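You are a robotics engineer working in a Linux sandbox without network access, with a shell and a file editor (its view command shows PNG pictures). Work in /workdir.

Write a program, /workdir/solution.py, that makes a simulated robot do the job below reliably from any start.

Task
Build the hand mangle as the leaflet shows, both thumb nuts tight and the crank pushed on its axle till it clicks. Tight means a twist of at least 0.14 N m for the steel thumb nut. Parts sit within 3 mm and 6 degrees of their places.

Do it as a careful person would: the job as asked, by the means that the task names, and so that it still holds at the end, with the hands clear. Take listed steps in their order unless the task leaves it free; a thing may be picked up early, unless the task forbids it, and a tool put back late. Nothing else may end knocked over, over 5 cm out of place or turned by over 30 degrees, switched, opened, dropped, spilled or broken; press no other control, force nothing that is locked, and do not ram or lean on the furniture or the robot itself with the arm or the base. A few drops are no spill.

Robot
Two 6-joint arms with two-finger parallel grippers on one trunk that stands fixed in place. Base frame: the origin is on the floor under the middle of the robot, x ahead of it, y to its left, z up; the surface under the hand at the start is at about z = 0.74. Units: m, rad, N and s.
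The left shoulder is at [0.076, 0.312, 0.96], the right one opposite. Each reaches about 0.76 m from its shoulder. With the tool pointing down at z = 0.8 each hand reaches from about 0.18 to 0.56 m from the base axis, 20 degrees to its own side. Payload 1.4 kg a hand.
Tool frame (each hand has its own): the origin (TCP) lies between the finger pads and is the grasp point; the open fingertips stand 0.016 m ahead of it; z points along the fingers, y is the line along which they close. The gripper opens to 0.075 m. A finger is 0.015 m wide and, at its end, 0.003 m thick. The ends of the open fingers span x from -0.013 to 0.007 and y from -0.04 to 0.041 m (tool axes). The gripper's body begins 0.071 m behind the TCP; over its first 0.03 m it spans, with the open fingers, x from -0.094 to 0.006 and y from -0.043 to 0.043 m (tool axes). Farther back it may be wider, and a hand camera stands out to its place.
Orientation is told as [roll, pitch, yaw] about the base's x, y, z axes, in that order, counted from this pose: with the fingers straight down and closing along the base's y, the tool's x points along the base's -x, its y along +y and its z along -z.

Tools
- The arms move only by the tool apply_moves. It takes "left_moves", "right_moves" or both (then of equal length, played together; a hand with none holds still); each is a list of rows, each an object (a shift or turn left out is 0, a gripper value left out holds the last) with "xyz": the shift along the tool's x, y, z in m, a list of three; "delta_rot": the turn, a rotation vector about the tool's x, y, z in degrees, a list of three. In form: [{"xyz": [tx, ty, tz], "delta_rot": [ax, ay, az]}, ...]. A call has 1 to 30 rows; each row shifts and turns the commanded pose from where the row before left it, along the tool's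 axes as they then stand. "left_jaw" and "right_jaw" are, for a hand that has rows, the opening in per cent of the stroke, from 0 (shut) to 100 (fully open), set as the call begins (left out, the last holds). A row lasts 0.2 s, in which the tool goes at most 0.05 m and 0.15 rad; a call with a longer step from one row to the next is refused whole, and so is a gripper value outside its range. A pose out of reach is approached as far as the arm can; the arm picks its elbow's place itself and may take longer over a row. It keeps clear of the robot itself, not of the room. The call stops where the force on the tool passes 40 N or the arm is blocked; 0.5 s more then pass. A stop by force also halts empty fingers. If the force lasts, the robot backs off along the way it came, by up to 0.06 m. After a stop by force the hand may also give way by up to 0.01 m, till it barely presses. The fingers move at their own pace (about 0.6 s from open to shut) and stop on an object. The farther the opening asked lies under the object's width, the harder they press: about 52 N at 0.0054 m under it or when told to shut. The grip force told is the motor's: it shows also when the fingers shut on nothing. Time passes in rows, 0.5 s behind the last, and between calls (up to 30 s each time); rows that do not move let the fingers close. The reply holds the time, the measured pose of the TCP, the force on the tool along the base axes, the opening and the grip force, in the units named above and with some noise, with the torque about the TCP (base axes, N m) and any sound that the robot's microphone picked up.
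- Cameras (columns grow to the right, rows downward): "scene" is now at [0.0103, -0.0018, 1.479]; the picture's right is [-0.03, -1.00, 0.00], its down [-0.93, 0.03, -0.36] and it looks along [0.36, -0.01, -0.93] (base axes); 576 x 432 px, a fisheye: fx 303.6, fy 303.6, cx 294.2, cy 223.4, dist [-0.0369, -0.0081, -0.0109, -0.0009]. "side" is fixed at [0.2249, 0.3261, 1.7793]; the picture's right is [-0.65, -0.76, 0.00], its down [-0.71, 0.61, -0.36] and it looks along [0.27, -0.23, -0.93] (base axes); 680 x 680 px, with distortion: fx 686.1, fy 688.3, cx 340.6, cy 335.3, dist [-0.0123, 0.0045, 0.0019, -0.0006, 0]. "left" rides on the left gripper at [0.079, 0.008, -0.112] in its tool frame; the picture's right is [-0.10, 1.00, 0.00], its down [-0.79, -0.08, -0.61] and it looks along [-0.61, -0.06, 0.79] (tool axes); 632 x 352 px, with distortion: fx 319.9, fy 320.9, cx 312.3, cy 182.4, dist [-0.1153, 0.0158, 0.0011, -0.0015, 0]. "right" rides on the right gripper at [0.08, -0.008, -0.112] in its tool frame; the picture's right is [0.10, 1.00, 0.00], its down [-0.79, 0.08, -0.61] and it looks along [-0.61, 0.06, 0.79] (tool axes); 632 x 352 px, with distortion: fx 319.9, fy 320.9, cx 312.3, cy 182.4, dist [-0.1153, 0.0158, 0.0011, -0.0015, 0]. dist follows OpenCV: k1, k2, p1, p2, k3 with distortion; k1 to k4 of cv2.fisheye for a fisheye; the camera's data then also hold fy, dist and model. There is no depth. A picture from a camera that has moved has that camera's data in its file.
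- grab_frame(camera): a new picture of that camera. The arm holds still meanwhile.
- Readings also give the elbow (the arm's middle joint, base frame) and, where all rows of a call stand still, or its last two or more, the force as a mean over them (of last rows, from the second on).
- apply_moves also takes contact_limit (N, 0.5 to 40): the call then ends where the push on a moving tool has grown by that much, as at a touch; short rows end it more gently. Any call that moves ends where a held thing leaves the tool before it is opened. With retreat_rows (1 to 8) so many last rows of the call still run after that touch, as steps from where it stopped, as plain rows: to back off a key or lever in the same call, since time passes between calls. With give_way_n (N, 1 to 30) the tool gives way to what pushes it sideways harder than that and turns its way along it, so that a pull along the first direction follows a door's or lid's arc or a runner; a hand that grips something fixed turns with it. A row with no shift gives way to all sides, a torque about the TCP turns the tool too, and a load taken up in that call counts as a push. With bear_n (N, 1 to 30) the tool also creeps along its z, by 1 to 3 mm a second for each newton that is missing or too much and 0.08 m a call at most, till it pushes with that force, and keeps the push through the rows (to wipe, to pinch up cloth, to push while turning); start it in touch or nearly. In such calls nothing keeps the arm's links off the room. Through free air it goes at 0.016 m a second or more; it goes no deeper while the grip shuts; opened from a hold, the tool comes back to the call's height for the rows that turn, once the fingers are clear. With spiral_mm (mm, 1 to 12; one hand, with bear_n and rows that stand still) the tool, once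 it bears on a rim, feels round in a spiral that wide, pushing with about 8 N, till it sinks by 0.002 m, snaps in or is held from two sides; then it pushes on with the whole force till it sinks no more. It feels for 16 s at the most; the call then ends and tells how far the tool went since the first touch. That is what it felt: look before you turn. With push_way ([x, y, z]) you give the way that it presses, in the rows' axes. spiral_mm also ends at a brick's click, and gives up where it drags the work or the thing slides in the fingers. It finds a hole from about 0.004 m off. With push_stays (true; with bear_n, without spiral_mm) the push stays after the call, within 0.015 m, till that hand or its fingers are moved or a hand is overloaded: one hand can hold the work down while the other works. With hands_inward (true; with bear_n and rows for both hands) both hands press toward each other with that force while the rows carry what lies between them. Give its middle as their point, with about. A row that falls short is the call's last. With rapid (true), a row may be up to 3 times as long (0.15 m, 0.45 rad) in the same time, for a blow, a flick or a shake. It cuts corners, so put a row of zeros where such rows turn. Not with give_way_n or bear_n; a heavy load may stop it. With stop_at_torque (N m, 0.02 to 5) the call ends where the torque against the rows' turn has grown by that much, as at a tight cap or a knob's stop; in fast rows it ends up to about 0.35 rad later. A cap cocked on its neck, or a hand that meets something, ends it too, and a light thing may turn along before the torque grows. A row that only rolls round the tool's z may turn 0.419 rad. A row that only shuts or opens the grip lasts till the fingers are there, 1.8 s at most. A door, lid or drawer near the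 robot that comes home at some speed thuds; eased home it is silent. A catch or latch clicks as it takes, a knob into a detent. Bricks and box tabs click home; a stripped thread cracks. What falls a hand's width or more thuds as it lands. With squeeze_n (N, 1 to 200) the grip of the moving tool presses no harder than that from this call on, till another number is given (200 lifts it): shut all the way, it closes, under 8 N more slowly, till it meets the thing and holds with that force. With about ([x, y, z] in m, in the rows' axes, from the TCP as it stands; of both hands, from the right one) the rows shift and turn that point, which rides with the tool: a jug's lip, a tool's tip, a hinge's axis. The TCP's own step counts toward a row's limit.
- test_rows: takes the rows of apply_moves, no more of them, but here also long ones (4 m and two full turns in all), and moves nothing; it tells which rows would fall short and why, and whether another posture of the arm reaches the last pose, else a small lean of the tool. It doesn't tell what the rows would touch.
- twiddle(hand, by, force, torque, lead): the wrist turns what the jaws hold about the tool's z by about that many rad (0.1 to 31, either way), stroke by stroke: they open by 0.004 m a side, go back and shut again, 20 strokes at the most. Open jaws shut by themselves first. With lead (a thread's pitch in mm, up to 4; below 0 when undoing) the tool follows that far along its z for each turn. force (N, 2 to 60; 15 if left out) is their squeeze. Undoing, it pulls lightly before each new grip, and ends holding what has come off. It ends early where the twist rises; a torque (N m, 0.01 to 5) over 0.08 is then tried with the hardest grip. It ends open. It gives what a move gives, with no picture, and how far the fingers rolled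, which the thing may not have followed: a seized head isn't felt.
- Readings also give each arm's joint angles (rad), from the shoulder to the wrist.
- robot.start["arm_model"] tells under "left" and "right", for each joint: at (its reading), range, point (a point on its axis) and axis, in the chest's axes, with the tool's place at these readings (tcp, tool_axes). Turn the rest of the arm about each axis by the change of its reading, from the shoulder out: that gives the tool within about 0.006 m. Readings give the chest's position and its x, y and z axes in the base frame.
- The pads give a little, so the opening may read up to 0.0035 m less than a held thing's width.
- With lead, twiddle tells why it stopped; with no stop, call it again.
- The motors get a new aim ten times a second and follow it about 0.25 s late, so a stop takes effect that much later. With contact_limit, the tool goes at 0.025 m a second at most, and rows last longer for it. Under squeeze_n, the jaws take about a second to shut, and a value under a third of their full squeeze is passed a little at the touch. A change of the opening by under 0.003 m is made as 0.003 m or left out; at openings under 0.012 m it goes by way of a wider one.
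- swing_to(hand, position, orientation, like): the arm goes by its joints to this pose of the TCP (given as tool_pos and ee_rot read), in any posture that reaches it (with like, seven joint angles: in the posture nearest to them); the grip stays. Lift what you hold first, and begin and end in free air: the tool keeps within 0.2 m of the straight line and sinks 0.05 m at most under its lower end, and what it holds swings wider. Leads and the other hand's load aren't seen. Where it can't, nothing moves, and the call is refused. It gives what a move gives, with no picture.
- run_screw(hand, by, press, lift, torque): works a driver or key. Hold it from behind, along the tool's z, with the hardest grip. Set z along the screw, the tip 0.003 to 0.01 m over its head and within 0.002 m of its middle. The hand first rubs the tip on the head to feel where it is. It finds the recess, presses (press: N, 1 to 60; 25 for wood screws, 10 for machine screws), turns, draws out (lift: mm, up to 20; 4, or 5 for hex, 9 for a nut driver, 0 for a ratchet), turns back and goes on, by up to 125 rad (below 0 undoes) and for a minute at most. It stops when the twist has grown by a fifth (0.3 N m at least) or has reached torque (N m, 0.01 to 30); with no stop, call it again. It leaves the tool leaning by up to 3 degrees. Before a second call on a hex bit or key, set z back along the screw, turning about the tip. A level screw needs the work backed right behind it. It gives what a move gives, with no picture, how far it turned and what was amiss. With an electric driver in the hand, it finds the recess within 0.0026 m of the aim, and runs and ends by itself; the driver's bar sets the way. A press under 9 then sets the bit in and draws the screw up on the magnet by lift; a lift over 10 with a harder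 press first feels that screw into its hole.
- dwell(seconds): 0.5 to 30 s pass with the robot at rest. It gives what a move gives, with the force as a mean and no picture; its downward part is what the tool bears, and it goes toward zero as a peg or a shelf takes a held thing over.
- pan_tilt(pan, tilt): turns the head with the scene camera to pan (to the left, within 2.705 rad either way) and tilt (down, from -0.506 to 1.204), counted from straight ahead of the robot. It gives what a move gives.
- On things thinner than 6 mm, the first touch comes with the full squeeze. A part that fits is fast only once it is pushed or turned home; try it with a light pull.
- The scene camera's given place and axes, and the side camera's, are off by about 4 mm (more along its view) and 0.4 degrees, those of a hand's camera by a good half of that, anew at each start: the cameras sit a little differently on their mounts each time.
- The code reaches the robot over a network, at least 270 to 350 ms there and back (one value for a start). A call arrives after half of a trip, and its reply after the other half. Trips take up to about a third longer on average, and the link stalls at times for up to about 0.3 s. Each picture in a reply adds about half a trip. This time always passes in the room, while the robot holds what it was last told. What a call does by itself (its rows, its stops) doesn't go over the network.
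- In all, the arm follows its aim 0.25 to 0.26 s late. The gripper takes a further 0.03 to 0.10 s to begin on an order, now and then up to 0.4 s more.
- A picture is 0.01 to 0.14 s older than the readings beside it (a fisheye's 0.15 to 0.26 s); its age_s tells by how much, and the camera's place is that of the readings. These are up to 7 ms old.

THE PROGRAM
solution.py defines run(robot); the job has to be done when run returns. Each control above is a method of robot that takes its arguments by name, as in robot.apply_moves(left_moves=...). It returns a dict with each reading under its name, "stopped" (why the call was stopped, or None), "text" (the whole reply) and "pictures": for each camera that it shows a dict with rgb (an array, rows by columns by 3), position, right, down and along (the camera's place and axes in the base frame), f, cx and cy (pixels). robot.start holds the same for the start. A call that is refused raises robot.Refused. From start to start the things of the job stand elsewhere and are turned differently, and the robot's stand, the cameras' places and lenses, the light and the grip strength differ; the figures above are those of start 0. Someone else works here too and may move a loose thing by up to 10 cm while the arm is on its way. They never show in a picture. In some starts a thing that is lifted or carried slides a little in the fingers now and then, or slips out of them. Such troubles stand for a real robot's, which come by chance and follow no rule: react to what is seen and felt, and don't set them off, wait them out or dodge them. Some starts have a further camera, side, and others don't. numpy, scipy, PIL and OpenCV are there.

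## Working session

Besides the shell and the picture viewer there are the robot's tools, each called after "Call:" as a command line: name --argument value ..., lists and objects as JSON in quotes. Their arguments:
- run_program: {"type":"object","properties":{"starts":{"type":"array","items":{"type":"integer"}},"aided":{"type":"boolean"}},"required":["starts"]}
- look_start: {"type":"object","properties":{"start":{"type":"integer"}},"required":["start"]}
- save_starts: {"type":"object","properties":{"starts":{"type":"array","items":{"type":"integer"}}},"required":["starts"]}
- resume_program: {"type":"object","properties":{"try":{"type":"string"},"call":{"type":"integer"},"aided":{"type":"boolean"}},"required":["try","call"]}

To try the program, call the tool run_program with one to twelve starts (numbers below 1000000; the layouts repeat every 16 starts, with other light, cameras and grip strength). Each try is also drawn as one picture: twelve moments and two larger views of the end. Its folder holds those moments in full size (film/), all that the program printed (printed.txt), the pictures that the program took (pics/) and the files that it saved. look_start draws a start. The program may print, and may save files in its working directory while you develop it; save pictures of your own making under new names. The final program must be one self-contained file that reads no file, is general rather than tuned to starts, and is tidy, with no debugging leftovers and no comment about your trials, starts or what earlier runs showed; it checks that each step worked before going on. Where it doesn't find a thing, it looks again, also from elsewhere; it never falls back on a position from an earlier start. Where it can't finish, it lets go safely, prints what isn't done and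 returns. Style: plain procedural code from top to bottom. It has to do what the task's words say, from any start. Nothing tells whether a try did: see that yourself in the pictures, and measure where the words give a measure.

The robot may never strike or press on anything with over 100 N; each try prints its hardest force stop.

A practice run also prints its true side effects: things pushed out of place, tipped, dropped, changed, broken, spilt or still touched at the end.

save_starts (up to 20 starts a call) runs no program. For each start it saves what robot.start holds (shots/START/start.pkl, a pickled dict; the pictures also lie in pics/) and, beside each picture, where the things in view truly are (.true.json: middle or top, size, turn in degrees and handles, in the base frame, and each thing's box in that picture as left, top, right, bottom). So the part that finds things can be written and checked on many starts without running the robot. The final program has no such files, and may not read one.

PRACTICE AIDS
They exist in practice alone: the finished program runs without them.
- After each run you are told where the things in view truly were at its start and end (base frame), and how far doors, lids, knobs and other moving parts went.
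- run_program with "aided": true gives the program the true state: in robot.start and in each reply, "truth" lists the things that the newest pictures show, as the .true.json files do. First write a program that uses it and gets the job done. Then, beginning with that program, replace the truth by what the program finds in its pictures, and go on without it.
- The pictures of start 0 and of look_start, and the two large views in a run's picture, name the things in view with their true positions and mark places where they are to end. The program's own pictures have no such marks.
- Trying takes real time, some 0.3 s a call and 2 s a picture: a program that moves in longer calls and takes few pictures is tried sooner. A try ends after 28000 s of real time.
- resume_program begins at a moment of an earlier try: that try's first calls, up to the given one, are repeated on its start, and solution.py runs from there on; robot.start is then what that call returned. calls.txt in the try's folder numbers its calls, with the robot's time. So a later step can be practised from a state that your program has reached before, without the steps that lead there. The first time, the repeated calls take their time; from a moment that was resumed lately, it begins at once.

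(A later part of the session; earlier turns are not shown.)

```bash
cd /workdir && cat src/h_handling.py src/i_pressing.py src/i_screwing.py
```

```text
# ---------------------------------------------------------------- taking hold and letting go

SQUEEZE = dict(buffer=15)
SLIDE = np.array([4, 1.5, 4, 100, 150, 60]) * 1e-3


def hover(robot, hand, T, width):
    """Brings the open fingers just before the tool pose T, and looks."""
    travel(robot, hand, joints(hand, T @ at(z=-50))[0])
    glide(robot, hand, run_up(hand, T @ at(z=-28), T[:3, 2], .012), **jaw(hand, width + OPEN_WIDER))
    look(robot, hand)


def come_to(robot, hand, name, plan):
    """Brings the open fingers round a thing. Tells whether the thing was there as planned."""
    planned, V = own_pose(name), shape_of(name)['V']
    hover(robot, hand, planned @ plan['take'], plan['width'])
    if name not in things or np.linalg.norm(move(own_pose(name), V) - move(planned, V), axis=1).max() > .006:
        return False
    arrive(robot, hand, own_pose(name) @ plan['take'])
    return True


def pick(robot, name, plan):
    """Grips a thing and lifts it. Tells whether it is held."""
    hand, arm = plan['hand'], arms[plan['hand']]
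    if not come_to(robot, hand, name, plan):
        return False
    lying = own_pose(name) @ plan['take'] @ inv(plan['grasp'])
    set_jaws(robot, hand, 0, 6, squeeze_n=SQUEEZE.get(KINDS[name], 200))
    album.clear()
    if not -.003 - .004 * (KINDS[name] in SQUEEZE) < arm['opening'] - plan['width'] < .002:
        if arm['opening'] < .002:
            world['misses'].append((KINDS[name], middle(name)))
        let_go(robot, hand, plan['width'] + OPEN_WIDER)
        del things[name]
        return False
    # the pads centre the thing and square it up; along them it stays where it was
    off = untwist(inv(tool(hand)) @ lying @ plan['grasp']) * [1, 0, 1, 0, 1, 0]
    put(name, twist(off) @ inv(plan['grasp']), np.array([1, .6, 1, 15, 30, 15]) * 1e-3, hand)
    arm.update(grip=arm['opening'], origin=dict(plan, goal=tool(hand), rest=lying))
    withdraw(robot, hand, name, .035)
    return True


def let_go(robot, hand, opening):
    """Opens the fingers without a jerk and draws back along them until they are clear."""
    play(robot, {hand: between([arms[hand]['aim'], relax(hand)], [.5, 1])})
    set_jaws(robot, hand, opening)
    name = held(hand)
    if name:
        put(name, where(name), spread(2, 30))
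    T = tool(hand) @ shift(np.outer(np.arange(.035, .1, .01), -EZ))
    room = np.minimum(clearance(T, hand_balls(opening), obstacles(hand), .012), joints(hand, T)[1])
    straight(robot, hand, T[room.argmax()], .007)
    album.clear()


def check_grip(robot, name, eyes):
    """Looks at a held thing, which may have slid in the fingers. Tells whether it looks as it should."""
    arm = arms[things[name]['hand']]
    if arm['opening'] < .6 * arm['grip']:
        raise Stopped('slipped out')
    unsettle(name, np.array([1.2, .1, 1.2, 3, 20, 3]) * 1e-3)
    match, amount = confirm([look(robot, hand) for hand in eyes], name, SLIDE)
    return match > .25 or amount < 15


def carrying(name, poses, near, axis=None):
    """The tool pose, as like the one given as can be, that brings a held thing to one of the poses.
    The thing may be turned about its axis."""
    options = poses @ inv(own_pose(name))
    best = (options[:, :3, :3] * near[:3, :3]).sum((1, 2)).argmax()
    if axis is None:
        return options[best]
    angle = untwist(near @ inv(options[best]))[3:] @ poses[best, :3, :3] @ axis
    return poses[best] @ turn(axis, angle) @ inv(own_pose(name))


def lay_down(robot, name, plan):
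    """Sets a held thing down at its planned place."""
    hand, kind = plan['hand'], KINDS[name]
    poses = plan['goal'] @ inv(plan['grasp']) @ SYMMETRY[kind]
    travel(robot, hand, joints(hand, at(z=35) @ carrying(name, poses, plan['goal'], AXIS.get(kind)))[0])
    check_grip(robot, name, [hand])
    T = carrying(name, poses, plan['goal'], AXIS.get(kind))
    glide(robot, hand, run_up(hand, at(z=9) @ T, -EZ, .012))
    straight(robot, hand, at(z=-1.5) @ T, .003)
    off = untwist(where(name) @ inv(T @ own_pose(name)))[5] * EZ
    there = about(middle(name), spin(off)) @ shift((middle(name) - move(T @ own_pose(name), shape_of(name)['mid'])) * [1, 1, 0])
    let_go(robot, hand, plan['width'] + OPEN_WIDER)
    put(name, there @ plan['rest'], spread(2, 2 / shape_of(name)['radius']) * ON_FLAT)
    look(robot, hand)


def restage(robot, name, step, later=None):
    """Lays a thing down anew, better for the step. Tells whether there was a way to."""
    plan = staging_plan(name, step, later)
    if plan and pick(robot, name, plan):
        lay_down(robot, name, plan)
    return plan is not None


def free_hands(robot):
    """After a stop: draws the hands back, and puts what one still holds where it was taken from."""
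    note(robot.dwell(seconds=.6))
    album.clear()
    for hand, arm in arms.items():
        name = held(hand)
        if name and arm['opening'] < .6 * arm['grip']:
            world['last'][name] = grounded(KINDS[name], where(name))
            del things[name]
        elif name:
            withdraw(robot, hand, name)
            lay_down(robot, name, arm['origin'])
        elif arm['adrift'] or arm['busy']:
            let_go(robot, hand, arm['opening'] + RELEASE_WIDER)
        arm['busy'] = False


def withdraw(robot, hand, name, least=.01):
    """Takes a held thing straight out of the guides that it may be in."""
    back = -way_in(KINDS[name]) if middle(name)[2] > .04 else EZ
    lifts = np.arange(least, .17, .01)
    gaps = clearance(shift(np.outer(lifts, back)) @ where(name), balls(SKIN[KINDS[name]], 0), surroundings([name]))
    straight(robot, hand, shift(back * lifts[np.argmax(gaps > .008)]) @ tool(hand), .008)


# ---------------------------------------------------------------- moving the board

def drag_board(robot, goal, tolerance):
    """Moves the board by its jigs until the robot stands at goal on it. Tells whether it got there."""
    for hand, arm in arms.items():
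        plan = handle_plan(hand, stand() @ inv(goal))
        hover(robot, hand, plan['take'], plan['width'])
        arrive(robot, hand, at(z=-1.5) @ plan['take'])
        arm['busy'] = True
        set_jaws(robot, hand, 0, 4, squeeze_n=200)
        if not -.003 < arm['opening'] - plan['width'] < .002:
            raise Stopped('no hold on the board')
    grips, pulls = {hand: tool(hand) for hand in SIDE}, dict.fromkeys(SIDE, 5.)
    for _ in range(30):
        if board_error(goal) < tolerance or any(arm['opening'] < .02 for arm in arms.values()):
            break
        haul(robot, grips, twist(untwist(stand() @ inv(goal)) * min(1, .015 / board_error(goal)) * [1, 1, 0, 0, 0, 1]), pulls)
    play(robot, {hand: between([arms[hand]['aim'], relax(hand)], [.25, .5, .75, 1]) for hand in SIDE})
    follow_board(grips)
    for hand, arm in arms.items():
        let_go(robot, hand, arm['opening'] + OPEN_WIDER)
    for hand, arm in arms.items():
        arm['busy'] = False
        look(robot, hand)
    return board_error(goal) < 2 * tolerance


def haul(robot, grips, step, pulls):
    """Moves the gripped board by one step, learning the pull that this takes. Pulling upward too eases the friction."""
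    ways = {hand: unit((step @ T - T)[:3, 3]) for hand, T in grips.items()}
    play_together(robot, {hand: pushing(hand, step @ grips[hand], pulls[hand] * ways[hand] + (pulls[hand] + 2) * EZ, PINCH_AT * EZ, .004)
                          for hand in SIDE})
    for hand in SIDE:
        pulls[hand] = np.clip(pulls[hand] - 80 * miss(hand, step @ grips[hand], PINCH_AT * EZ) @ ways[hand], 0, 13)
    follow_board(grips)


def follow_board(grips):
    """Reckons where the board is from the two hands that hold it."""
    holds, tips = (move(np.array(poses), PINCH_AT * EZ) * [1, 1, 0] for poses in ([*grips.values()], [tool(hand) for hand in SIDE]))
    swing = about(holds.mean(0), bend(unit(holds[1] - holds[0]), unit(tips[1] - tips[0])))
    world['stand'] = inv(shift((tips - holds).mean(0)) @ swing) @ stand()
    world['X'][SLOT['stand']] = 0
    loosen('stand', np.array([1.5, 1.5, 0, 0, 0, 4]) * 1e-3)


def board_error(goal):
    """How far the mangle's base is from where it would be with the robot standing at goal."""
    ends = np.array([[0, .13, 0], [0, -.13, 0]])
    return np.linalg.norm((move(stand() @ inv(goal), ends) - ends)[:, :2], axis=1).max()


# ---------------------------------------------------------------- pressing with the fingertips

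TIP = 16 * MM * EZ


def poke_pose(hand, point, way, force):
    """The best tool pose for the shut fingertips to press on a point."""
    a, b, roll = grid(np.arange(-40, 41, 10), np.arange(-40, 41, 10), np.arange(0, 360, 30)).T * DEG
    T = shift(point) @ bend(EZ, way + 1e-6 * EX) @ spin(np.c_[a, b, 0 * a]) @ turn(EZ, roll) @ shift(-TIP)
    score = ease(hand, np.stack([shift(-way * back) @ T for back in (.008, .04)], 1), np.zeros((len(T), 2)), obstacles(hand))
    q = joints(hand, T, False)[0]
    lead = pressing(hand, q, force * way, TIP)
    score = together(score) - 3 * np.abs(lead).max(1) - .3 * np.hypot(a, b) - .1 * q[:, 5] ** 2 - .3 * (q[:, 4] - np.pi / 2) ** 2
    return T[score.argmax()]


def poke(robot, hand, point, way, force):
    """Brings the shut fingertips just before a point, to press on it. Returns the tool's pose at the touch."""
    T = poke_pose(hand, point, way, force)
    travel(robot, hand, joints(hand, shift(-way * .04) @ T)[0])
    for _ in range(3):
        glide(robot, hand, run_up(hand, shift(-way * .009) @ T, way, .012), **jaw(hand, 0))
        look(robot, hand)
        if np.linalg.norm(np.cross(miss(hand, T, TIP), way)) < .002:
            break
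    arms[hand]['busy'] = True
    return T


def back_off(robot, ways):
    """Eases the hands' push and draws them back against their ways."""
    play(robot, {hand: between([arms[hand]['aim'], relax(hand)], [.2, .4, .6, .8, 1]) for hand in ways})
    for hand, way in ways.items():
        straight(robot, hand, shift(-way * .035) @ tool(hand), .007)
        arms[hand]['busy'] = False


def make_room(robot, side):
    """Pushes the upper roller by its axle away from a side, to leave room there for the flange of a bearing."""
    name, hand, way = 'upper_roller', 'left' if side > 0 else 'right', -side * EY
    end = max(telling_points(name), key=lambda point: point[1] * side)
    point = move(own_pose(name), end)
    wanted = (move(own_pose('base') @ things[name]['seat'], end) - point) @ way + .0025
    T = poke(robot, hand, point, way, 6)
    for force in (0, 2, 4, 6):
        play(robot, {hand: pushing(hand, shift(way * wanted) @ T, force * way, TIP)})
        pushed = miss(hand, T, TIP) @ way
        if pushed > wanted - .001:
            break
    back_off(robot, {hand: way})
    put(name, shift(way * max(pushed, 0)) @ own_pose(name), np.array([.5, 2, .5, 5, 5, 5]) * 1e-3, seat=things[name]['seat'])
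    jolt(1)


def press_crank(robot):
    """Presses the crank along its axle while the left hand backs the mangle up. Tells whether it clicked."""
    ways, clicks = dict(left=-EY, right=EY), world['clicks']
    points = dict(left=move(own_pose('base'), np.array([-18, STUD_Y + 7.8, 82]) * MM), right=move(own_pose('crank'), -21 * MM * EY))
    touches = {hand: poke(robot, hand, points[hand], ways[hand], 25) for hand in SIDE}
    for force in (0, *range(2, 36, 3)):
        forces, paths = dict(left=max(force - 10, 0), right=force), {}
        for hand, way in ways.items():
            reached = miss(hand, touches[hand], TIP) @ way
            paths[hand] = pushing(hand, shift(way * max(reached + .003, 0)) @ touches[hand], forces[hand] * way, TIP)
        play_together(robot, paths)
        if world['clicks'] > clicks:
            break
    back_off(robot, ways)
    jolt(1.5)
    unsettle('crank', np.array([1, 5, 1, 20, 100, 20]) * 1e-3)
    return world['clicks'] > clicks


# ---------------------------------------------------------------- the thumb nuts

LEAD, TIGHT = 1, .25


def wind(robot, hand, centre, sense):
    """Turns a held nut about its stud, clockwise for sense 1, as far as the wrist goes, pressing it down lightly."""
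    angles = np.arange(.12, 4, .12)
    path, room = joints(hand, about(centre, turn(-EZ * sense, angles)) @ tool(hand))
    path = path[np.minimum.accumulate(room + angles * (angles < .3)) > .08]
    play(robot, {hand: ahead_of(hand, path)[0] + pressing(hand, path, -3 * EZ)})


def start_thread(robot, name, step, plan):
    """Turns a nut back to find the thread, and then on."""
    for sense in (-1, 1):
        wind(robot, plan['hand'], seat_of(step)[:3, 3], sense)
    plan['goal'] = tool(plan['hand'])


def nut_grip(hand, name):
    """The tool pose that has a nut's head between the fingertips, in line with its stud."""
    x, y = (own_pose('base') @ things[name]['seat'])[:2, 3]
    T = shift([x, y, own_pose(name)[2, 3] + .012 + PINCH_AT]) @ turns(EZ, 24) @ DOWN
    return T[strain(hand, T).argmin()]


def tighten(robot, name):
    """Runs a nut down until its twist has risen enough. Tells whether it has."""
    hand = 'left' if middle(name)[1] > 0 else 'right'
    hover(robot, hand, nut_grip(hand, name), .024)
    arrive(robot, hand, nut_grip(hand, name))
    top = tool(hand)[2, 3]
    play(robot, {hand: [relax(hand)]})
    for _ in range(4):
        reply = note(robot.twiddle(hand=hand, by=31, force=15, torque=TIGHT, lead=LEAD))
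        lose_aim(hand)
        if reply['stopped'] or top - tool(hand)[2, 3] > .014:
            break
    sunk = np.clip(top - tool(hand)[2, 3], 0, own_pose(name)[2, 3] - things[name]['seat'][2, 3] + .002)
    put(name, shift(-sunk * EZ) @ own_pose(name), np.array([.5, .5, 2, 10, 10, 10]) * 1e-3, seat=things[name]['seat'])
    let_go(robot, hand, .024 + OPEN_WIDER)
    jolt(1)
    for other in built_in():
        if KINDS[other] in ('bar', 'buffer', 'nut'):
            unsettle(other, np.array([.3, .3, 1.5, 15, 15, 3]) * 1e-3)
    confirm([look(robot, hand)], name, np.array([1, 1, 4, 20, 20, 20]) * 1e-3)
    return bool(reply['stopped'])
```

```bash
cd /workdir && cat src/j_building.py src/k_run.py dev/harness.py dev/x_second.py
```

```text
# ---------------------------------------------------------------- putting a part in its seat

GUIDE = dict(lower_bearing='frame', lower_roller='lower_bearing', upper_roller='frame', upper_bearing='frame',
             buffer='upper_bearing', crank='upper_roller')
GIVE = .12 * MM  # how far the readings run on for each newton of push
NUDGES = grid(np.arange(-14, 15), np.arange(-14, 15)) * .3 * MM


def seat_of(step):
    """The step's seat, shifted as the parts that guide it are."""
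    kind, seat = SEATS[step][0], own_pose('base') @ SEATS[step][1]
    shifts = []
    for name in built_in():
        nominal = own_pose('base') @ things[name]['seat']
        if KINDS[name] == GUIDE.get(kind) and nominal[1, 3] * seat[1, 3] > -.002:
            V = move(nominal, shape_of(name)['V'])
            point = np.clip(seat[:3, 3], V.min(0), V.max(0))
            shifts.append(move(own_pose(name) @ inv(nominal), point) - point)
    return shift(np.mean(shifts or [np.zeros(3)], axis=0) * [1, 1, kind == 'crank']) @ seat


def seating(name, step, plan, gap=0):
    """The tool pose at which the held part is so far before its seat."""
    kind = KINDS[name]
    T = carrying(name, seat_poses(kind, seat_of(step)), plan['goal'], EY if kind == 'crank' else AXIS.get(kind))
    return shift(-way_in(kind) * gap) @ T


def leading_points(name, T):
    """The points of a held part, in the tool, that lead when the tool is at T."""
    kind = KINDS[name]
    V = move(own_pose(name), shape_of(name)['V'])
    ahead = move(T, V) @ way_in(kind)
    return V[ahead > ahead.max() - .008]


def gap_left(name, step, plan):
    T = seating(name, step, plan)
    return -miss(plan['hand'], T, leading_points(name, T)).mean(0) @ way_in(KINDS[name])


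def waiting_pose(name, step, plan):
    """A roomy place from which the held part can come before its guides."""
    hand, kind = plan['hand'], KINDS[name]
    offsets = grid([0, -.008, .008], [.026, .04, .055, .07]) @ [EX, -way_in(kind)]
    T = shift(offsets) @ seating(name, step, plan, ENTRY[kind] * MM)
    room = np.minimum(joints(hand, T, False)[1], .05)
    return T[(clearance(T, laden_balls(hand), obstacles(hand), .022) + room - .05 * np.abs(offsets).sum(1)).argmax()]


def watch(robot, name, step, plan):
    """Has the free hand look on from where it stays out of the way. Returns the hands that see the part."""
    hand, other = plan['hand'], OTHER[plan['hand']]
    entry, seated = seating(name, step, plan, ENTRY[KINDS[name]] * MM), seating(name, step, plan, plan['drop'])
    stations = joints(hand, np.array([tool(hand), entry, seated, seated @ at(z=-60)]))[0]
    target = move((entry + seated) / 2 @ own_pose(name), shape_of(name)['mid'])
    score, q = vantage(other, name, target, insight(imagined(hand, tool(hand)), name),
                       obstacles(other) + [body for q in stations for body in arm_zone(hand, q)])
    if score < 5:
        return [hand]
    look_from(robot, other, q)
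    return [hand, other]


def line_up(robot, name, step, plan, nudge):
    """Brings the held part just before its guides, again and again until the pictures show it in line.
    Returns how far it is off the way to its seat."""
    hand, way = plan['hand'], way_in(KINDS[name])

    def in_line(tolerance):
        T = seating(name, step, plan)
        return np.linalg.norm(np.cross(miss(hand, T, leading_points(name, T)) - nudge, way), axis=1).max() < tolerance * MM

    for count in range(4):
        for again in range(3):
            glide(robot, hand, run_up(hand, shift(nudge) @ seating(name, step, plan, (ENTRY[KINDS[name]] + 6) * MM), way, .012))
            if in_line(.6 + .2 * (count + again)):
                break
        if not check_grip(robot, name, plan['eyes']):
            raise Stopped('the part does not look right')
        if in_line(.8 + .25 * count):
            break
    T = seating(name, step, plan)
    return miss(hand, T, leading_points(name, T)).mean(0)


def sink(robot, name, step, plan, end):
    """Moves the held part into its guides, pressing where it sticks. Returns how far from end it stays."""
    hand, way = plan['hand'], way_in(KINDS[name])
    entry, force, gap = ENTRY[KINDS[name]] * MM, 0, gap_left(name, step, plan)
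    least = gap
    for _ in range(20):
        inside = gap < entry - .004
        if gap < end + .001 or force > (12 if inside else 4):
            break
        advance = .001 if force else min(gap - end + .001, .03 if inside else gap - entry + .007)
        T = seating(name, step, plan, gap - advance) if inside else shift(way * advance) @ tool(hand)
        play(robot, {hand: pushing(hand, T, force * way, leading_points(name, T).mean(0))})
        gap = gap_left(name, step, plan)
        progress, least = least - gap, min(least, gap)
        force = 0 if progress > (.002 if force else advance - .003 - .3 * advance * inside) and progress > .001 else force + 4
    return gap - end + GIVE * force


def insert(robot, name, step, plan):
    """Brings a held part into its guides, as far as the fingers can follow. Where it does not go in,
    the next try is at the likeliest place left."""
    hand, kind = plan['hand'], KINDS[name]
    way, entry = way_in(kind), ENTRY[kind] * MM
    across = np.array([EX, np.cross(EX, way)])
    fits = np.exp(-(np.linalg.norm(NUDGES[:, None] - NUDGES, axis=2) / .0012) ** 4)
    chance = np.exp(-.5 * (NUDGES ** 2).sum(1) / .0013 ** 2)
    travel(robot, hand, joints(hand, waiting_pose(name, step, plan))[0])
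    plan['eyes'] = watch(robot, name, step, plan)
    check_grip(robot, name, plan['eyes'])
    for _ in range(8):
        score, drop = seat_ease(hand, kind, seating(name, step, plan)[None], np.array([plan['width']]), surroundings([name]))
        if score[0] < -.7:
            raise Stopped('the part has slid too far')
        end = plan['drop'] = drop[0]
        off = across @ line_up(robot, name, step, plan, NUDGES[(fits @ chance).argmax()] @ across)
        left = sink(robot, name, step, plan, end)
        for _ in range(2):
            if .0025 < left < entry - end - .005:
                straight(robot, hand, seating(name, step, plan, min(end + left + .008, entry - .003)), .004)
                jolt(.6)
                check_grip(robot, name, plan['eyes'])
                left = sink(robot, name, step, plan, end)
        if left < np.clip(entry - end - .005, .0025, .008 if kind == 'crank' else .005):
            return True
        chance *= 1 - .8 * fits[np.linalg.norm(NUDGES - off, axis=1).argmin()]
        jolt(.6)
        straight(robot, hand, shift(way * (gap_left(name, step, plan) - entry - .012)) @ tool(hand), .008)
    return False


def displacement(name):
    """How far a built-in part is from its seat, at most. Nuts and crank may still be on their way along stud and axle."""
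    V, kind = telling_points(name) * (KINDS[name] != 'crank'), KINDS[name]
    off = move(own_pose(name), V) - move(own_pose('base') @ things[name]['seat'], V)
    return np.linalg.norm(off * (1 - .85 * np.abs(way_in(kind)) * (kind in ('nut', 'crank'))), axis=1).max()


def sits(robot, name, eyes, sigma):
    """Looks whether a part is in its seat, from further places while a doubt is left."""
    pictures = [look(robot, hand) for hand in eyes]
    while True:
        if KINDS[name] == 'crank':
            choose(pictures, name, turns(EY, 36))
            pictures = [digest(pic) for pic in pictures]
        match, amount = confirm(pictures, name, sigma)
        if match > .4 and amount > 15 and displacement(name) < .0025:
            return True
        if len(pictures) > 3:
            return match > .3 and displacement(name) < .0032
        known = sum(insight(pic, name) for pic in pictures)
        options = {hand: vantage(hand, name, middle(name), known, obstacles(hand)) for hand in SIDE}
        hand = max(options, key=lambda hand: options[hand][0])
        look_from(robot, hand, options[hand][1])
        pictures.append(look(robot, hand))


def release(robot, name, step, plan):
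    """Lets a part go in its guides and looks whether it sits."""
    hand, kind = plan['hand'], KINDS[name]
    stays = gap_left(name, step, plan) * (kind in ('nut', 'crank'))
    T = seating(name, step, plan) @ own_pose(name)
    let_go(robot, hand, plan['width'] + RELEASE_WIDER)
    put(name, shift(-way_in(kind) * stays) @ T, spread(1, 15), seat=SEATS[step][1] @ inv(seat_of(step)) @ T)
    jolt(.6)
    if not sits(robot, name, plan['eyes'], np.array([2, 2, 3 + plan['drop'] / MM / 2, 60, 60, 60]) * 1e-3):
        things[name]['seat'] = None
    return things[name]['seat'] is not None


def next_part(robot, step):
    """The part for a step, if it can be found: of two, the one that lies more to the seat's side."""
    kind, seat = SEATS[step]
    names = [name for name in KINDS if KINDS[name] == kind and name not in built_in()]
    found = [name for name in names if name in things or find(robot, name)]
    return max(found, key=lambda name: middle(name) @ [-.2, np.sign(seat[1, 3]), 0], default=None)


def try_step(robot, step):
    """One attempt at a step of the leaflet. Tells whether it is done."""
    name = next_part(robot, step)
    if name is None:
        return False
    plan = direct_plan(name, step)
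    kind, seat = SEATS[step]
    if plan['score'] < .45 and restage(robot, name, step) or plan['score'] < -1:
        return False
    if kind == 'upper_bearing':
        make_room(robot, np.sign(seat[1, 3]))
    if name not in things or not pick(robot, name, plan):
        return False
    if not insert(robot, name, step, plan):
        raise Stopped('does not go in')
    if kind == 'nut':
        start_thread(robot, name, step, plan)
    return release(robot, name, step, plan)


def in_jig(name):
    return name in JIG_PLACES and np.linalg.norm(middle(name) - move(JIG_PLACES[name], shape_of(name)['mid'])) < .025


def lies_well(name, later):
    """Whether a thing lies flat on the board, where it will ride along and can be taken afterwards."""
    T, (x, y, z) = own_pose(name), middle(name) / MM
    flat = move(T, shape_of(name)['V'])[:, 2].min() > -.002 and np.abs(T[2, :3]).max() > .99
    rolls = KINDS[name] in ('nut', 'buffer') and abs(T[2, 2]) < .9
    inside = BOARD_X[0] + 8 < x < BOARD_X[1] - 12 and BOARD_Y[0] + 8 < y < BOARD_Y[1] - 8
    others = {other for other in loose() if not in_jig(other)}
    in_the_way = any(handle_plan(hand, later, others - {name})['score'] < min(.6, .8 * handle_plan(hand, later, others)['score']) for hand in SIDE)
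    return flat and inside and not rolls and not in_the_way and max(pick_table(hand, name, later)[0].max() for hand in SIDE) > .4


def gather(robot, name, later):
    """One attempt to have a thing lie well on the board. Tells whether nothing more is to be done for it."""
    if name not in things and not find(robot, name) or in_jig(name) or lies_well(name, later):
        return True
    steps = [step for step, (kind, seat) in enumerate(SEATS) if kind == KINDS[name]]
    return not restage(robot, name, steps[-int(middle(name)[1] < 0)], later)


def persist(robot, attempts, action, *arguments):
    """Repeats an action until it tells of success, freeing the hands after each stop."""
    for _ in range(attempts):
        try:
            if world['stopped']:
                free_hands(robot)
                world['stopped'] = False
            if action(robot, *arguments):
                return True
        except (Stopped, robot.Refused):
            world['stopped'] = True
    return False


# ---------------------------------------------------------------- the job

WORK = inv(at(440, 28, 751) @ turn(EZ, -6 * DEG))  # where the robot stands on the board while it builds


def clear_away(robot):
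    for hand in SIDE:
        park(robot, hand)
    return True


def prepare(robot):
    """Finds the kit, lays the parts so that they ride along, and draws the board within reach. Returns what failed."""
    play(robot, {hand: between([arm['q'], raised(arm['q'], .1), park_pose(hand)], np.r_[.5, np.linspace(1, 2, 14), 2, 2])
                 for hand, arm in arms.items()})
    if not find_board(robot):
        return 'the work board was not found'
    persist(robot, 2, survey)
    for _ in range(2):
        persist(robot, 2, find_all)
        for name in sorted(loose(), key=lambda name: -shape_of(name)['radius']):
            persist(robot, 5, gather, name, stand() @ inv(WORK))
    if len(things) < len(KINDS):
        return 'not all parts were found'
    world['home'] = stand()
    if not persist(robot, 3, drag_board, WORK, .006):
        return 'the work board could not be drawn within reach'




# ================= dev harness (never in the final program)
import pickle, copy, time as _time, os, json, traceback
np.set_printoptions(precision=1, suppress=True, linewidth=200)
TimeUp = type('TimeUp', (Exception,), {})
DEV = dict(began=_time.time(), minutes=85, calls=0, time=0, log=None, truth=None)


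def _state():
    return dict(world=world, things=things, arms=arms)


def record(kind, **data):
    if DEV['log'] is None:
        DEV['log'] = open('log.pkl', 'wb')
    pickle.dump(dict(kind=kind, call=DEV['calls'], time=DEV['time'], **data), DEV['log'])
    DEV['log'].flush()


class Spy:
    def __init__(self, robot):
        self.robot, self.start, self.Refused = robot, robot.start, robot.Refused
        record('start', reply=robot.start)

    def __getattr__(self, name):
        def call(**k):
            if _time.time() - DEV['began'] > DEV['minutes'] * 60:
                say('OUT OF TIME')
                raise TimeUp()
            r = getattr(self.robot, name)(**k)
            DEV['calls'] += 1
            DEV['time'] = r.get('time', DEV['time'])
            if name == 'grab_frame':
                DEV['truth'] = r.get('truth')
                for t in DEV['truth'] or []:
                    if t['name'] == 'pressure bar' and abs(t['centre'][2] - .766) < .0015 and 'bar' in things and not things['bar']['hand'] and not DEV.get('bar_moved'):
                        DEV['board'] = shift(t['centre']) @ turn(EZ, ((t['yaw'] + 180) % 180 - 90) * DEG) @ at(190, 10, -15)
            DEV['bar_moved'] = DEV.get('bar_moved') or 'bar' in things and things['bar']['hand']
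            if name == 'grab_frame':
                record('picture', reply=r, state=_state(), camera=k['camera'])
            else:
                record('move', name=name, reply=r, aims={h: a['aim'] for h, a in arms.items()},
                       options={a: b for a, b in k.items() if not a.endswith('_moves')},
                       rows={a: b for a, b in k.items() if a.endswith('_moves')})
            if r.get('heard'):
                say('HEARD', r['heard'])
            if name == 'twiddle':
                say('twiddle', [l for l in r['text'].split('\n') if not l.startswith(('left', 'right', 'chest', 'head', 'time'))], r[k['hand'] + '_tool_pos'], r[k['hand'] + '_torque'])
            if r.get('stopped'):
                say('STOPPED', name, r['stopped'])
            return r
        return call


def say(*a):
    print(f"[{DEV['calls']} {DEV['time']:.0f}s]", *a, file=open("say.txt", "a"))


TRUE_NAMES = dict(pan='drip pan', frame='side frame', lower_bearing='lower bearing', upper_bearing='upper bearing', buffer='rubber buffer',
                  lower_roller='lower roller', upper_roller='upper roller', bar='pressure bar', apron='feed apron', nut='steel thumb nut', crank='mangle crank')


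def true_of(name):
    """the nearest true thing of that kind, in the board's frame"""
    T = DEV['truth'] or []
    if 'board' not in DEV or name not in things:
        return None
    c = [(move(inv(DEV['board']), np.array(t['centre'])), t) for t in T if t['name'] == TRUE_NAMES.get(KINDS[name])]
    if not c:
        return None
    p, t = min(c, key=lambda o: np.linalg.norm(o[0] - middle(name)))
    return f"true {p * 1e3} yaw {t['yaw']} tilt {t['tilt']} est-true {(middle(name) - p) * 1e3}"


def _watch(name, after):
    inner = globals()[name]

    def outer(*a, **k):
        try:
            r = inner(*a, **k)
        except Stopped as e:
            if not getattr(e, 'said', False):
                say('Stopped in', name, e)
                e.said = True
            raise
        try:
            after(r, *a, **k)
        except Exception as e:
            say('watch failed', name, repr(e))
        return r
    globals()[name] = outer


def _lateral(name, step, plan):
    T = seating(name, step, plan)
    m = miss(plan['hand'], T, leading_points(name, T))
    return m.mean(0) * 1e3, round(np.linalg.norm(np.cross(m, way_in(KINDS[name])), axis=1).max() * 1e3, 1)


def _lean(T):
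    return round(np.degrees(np.arccos(-T[2, 2])))


_watch('find', lambda r, robot, name: say('find', name, r, r and middle(name) * 1e3, true_of(name)))
_watch('direct_plan', lambda p, name, step, later=None: say('PLAN', step, name, p['hand'], 'score %.2f' % p['score'], 'w %.0f' % (p['width'] * 1e3), 'drop', p['drop'], 'lean', _lean(own_pose(name) @ p['take']), _lean(p['goal'])))
_watch('staging_plan', lambda p, name, step, later=None: say('STAGE', name, middle(name) * 1e3, 'up', own_pose(name)[2, :3], p and (p['hand'], float(round(p['score'], 1)), p['rest'][:3, 3] * 1e3, p['rest'][2, :3], _lean(own_pose(name) @ p['take']), _lean(p['goal']))))
_watch('come_to', lambda r, robot, hand, name, plan: r or say(' come_to failed', name, name in things and middle(name) * 1e3))
_watch('pick', lambda r, robot, name, plan: say(' pick', r, 'o %.1f' % (arms[plan['hand']]['opening'] * 1e3)))
_watch('lay_down', lambda r, robot, name, plan: say(' laid', name in things and middle(name) * 1e3, true_of(name)))
_watch('retrace', lambda r, pics, name, sigma, least=.15, rating=0: r[1] > least and say(' retrace', name, np.array(r) * 10))
_watch('vantage', lambda r, hand, name, *a: say(' vantage', hand, '%.1f' % r[0]))
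_watch('check_grip', lambda r, robot, name, eyes: r or say(' grip looks wrong', true_of(name)))
_watch('line_up', lambda r, robot, name, step, plan, nudge: say(' lined', nudge * 1e3, *_lateral(name, step, plan), [round(float(p['matches'].get(name, (0, 0))[0]), 2) for p in album[-2:]], true_of(name)))
_watch('sink', lambda r, robot, name, step, plan, end: say(' sink %.1f' % (r * 1e3), *_lateral(name, step, plan)))
_watch('release', lambda r, robot, name, step, plan: say(' RELEASE', name, r, r and round(displacement(name) * 1e3, 1), true_of(name)))
_watch('drag_board', lambda r, robot, goal, tol: say('DRAG', r, board_error(goal) * 1e3, untwist(inv(stand())) * 1e3, DEV.get('board', np.eye(4))[:3, 3] * 1e3))
_watch('haul', lambda r, robot, grips, step, forces: say(' haul', np.array(list(forces.values())), *[miss(h, grips[h], PINCH_AT * EZ) * 1e3 for h in SIDE], untwist(inv(stand()))[[0, 1, 5]] * 1e3, [_lean(tool(h)) for h in SIDE]))
_watch('sits', lambda r, robot, name, eyes, sigma: r or say(' does not sit', name, round(displacement(name) * 1e3, 1), middle(name) * 1e3, true_of(name)))
_watch('make_room', lambda r, robot, side: say(' room', side, true_of('upper_roller')))
_watch('poke', lambda T, robot, hand, point, way, force: say(' poke', hand, miss(hand, T, TIP) * 1e3, T[:3, 2] * 10))
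_watch('play_together', lambda r, robot, paths: 'crank' in built_in() and say(' push', *[np.r_[move(tool(h), TIP) * 1e3, r[h + '_contact_force']] for h in SIDE]))
_watch('press_crank', lambda r, robot: say('PRESS', r))
_watch('wind', lambda r, robot, hand, centre, sense: say(' wind', sense, 'roll %.2f' % arms[hand]['q'][5], (middle(held(hand)) - centre) * 1e3))
_watch('tighten', lambda r, robot, name: say('TIGHTEN', name, r, true_of(name), true_of('bar')))
_watch('try_step', lambda *a: None)
_watch('gather', lambda *a: None)
_watch('free_hands', lambda *a: say('freed'))


RESUME = None


def mark(what, **data):
    import resource
    say('MARK', what, data.get('step', ''), 'real %.0f cpu %.0f MB %.0f' % (_time.time() - DEV['began'], _time.process_time(), resource.getrusage(0).ru_maxrss / 1024))
    record('mark', state=_state(), what=what, dev={k: DEV[k] for k in ('board', 'bar_moved') if k in DEV}, **data)


def resume():
    for k, v in RESUME['state'].items():
        globals()[k].clear()
        globals()[k].update(v)
    DEV.update(RESUME['dev'], calls=RESUME['call'])
    return RESUME


_drag_board = drag_board


def drag_board(robot, goal, tolerance):
    mark('drag' if goal is WORK else 'home', step=0 if goal is WORK else 99)
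    r = _drag_board(robot, goal, tolerance)
    robot.grab_frame(camera='scene')
    return r


def run(robot):
    try:
        whole(Spy(robot))
    except TimeUp:
        pass
    except Exception:
        say(traceback.format_exc())
        if DEV.get('mock'):
            raise


def whole(robot):
    R = resume() if RESUME else dict(what='begin')
    if R['what'] == 'begin':
        begin(robot.start)
        failed = prepare(robot)
        if failed:
            return say('FAILED', failed)
    if R['what'] == 'drag':
        persist(robot, 2, drag_board, WORK, .006)
    step = R.get('step', 0)
    while step < len(SEATS):
        kind = SEATS[step][0]
        mark('step', step=step)
        if kind == 'apron':
            for name in [n for n in built_in() if KINDS[n] == 'nut'] * 2:
                persist(robot, 2, tighten, name)
            mark('step', step=step)
        if kind == 'crank' and 'upper_roller' not in built_in():
            break
        if not persist(robot, 4, try_step, step):
            say('GAVE UP', step)
            step = max(step, 11) if kind != 'pan' else step
        step += 1
    if 'crank' in built_in() and R['what'] != 'home':
        mark('crank', step=len(SEATS))
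        persist(robot, 2, press_crank)
        view(robot, middle('crank'), .2, ['right'])
        say('crank', true_of('crank'), true_of('upper_roller'))
    persist(robot, 2, drag_board, world['home'], .005)
    persist(robot, 2, clear_away)
    mark('end')
```

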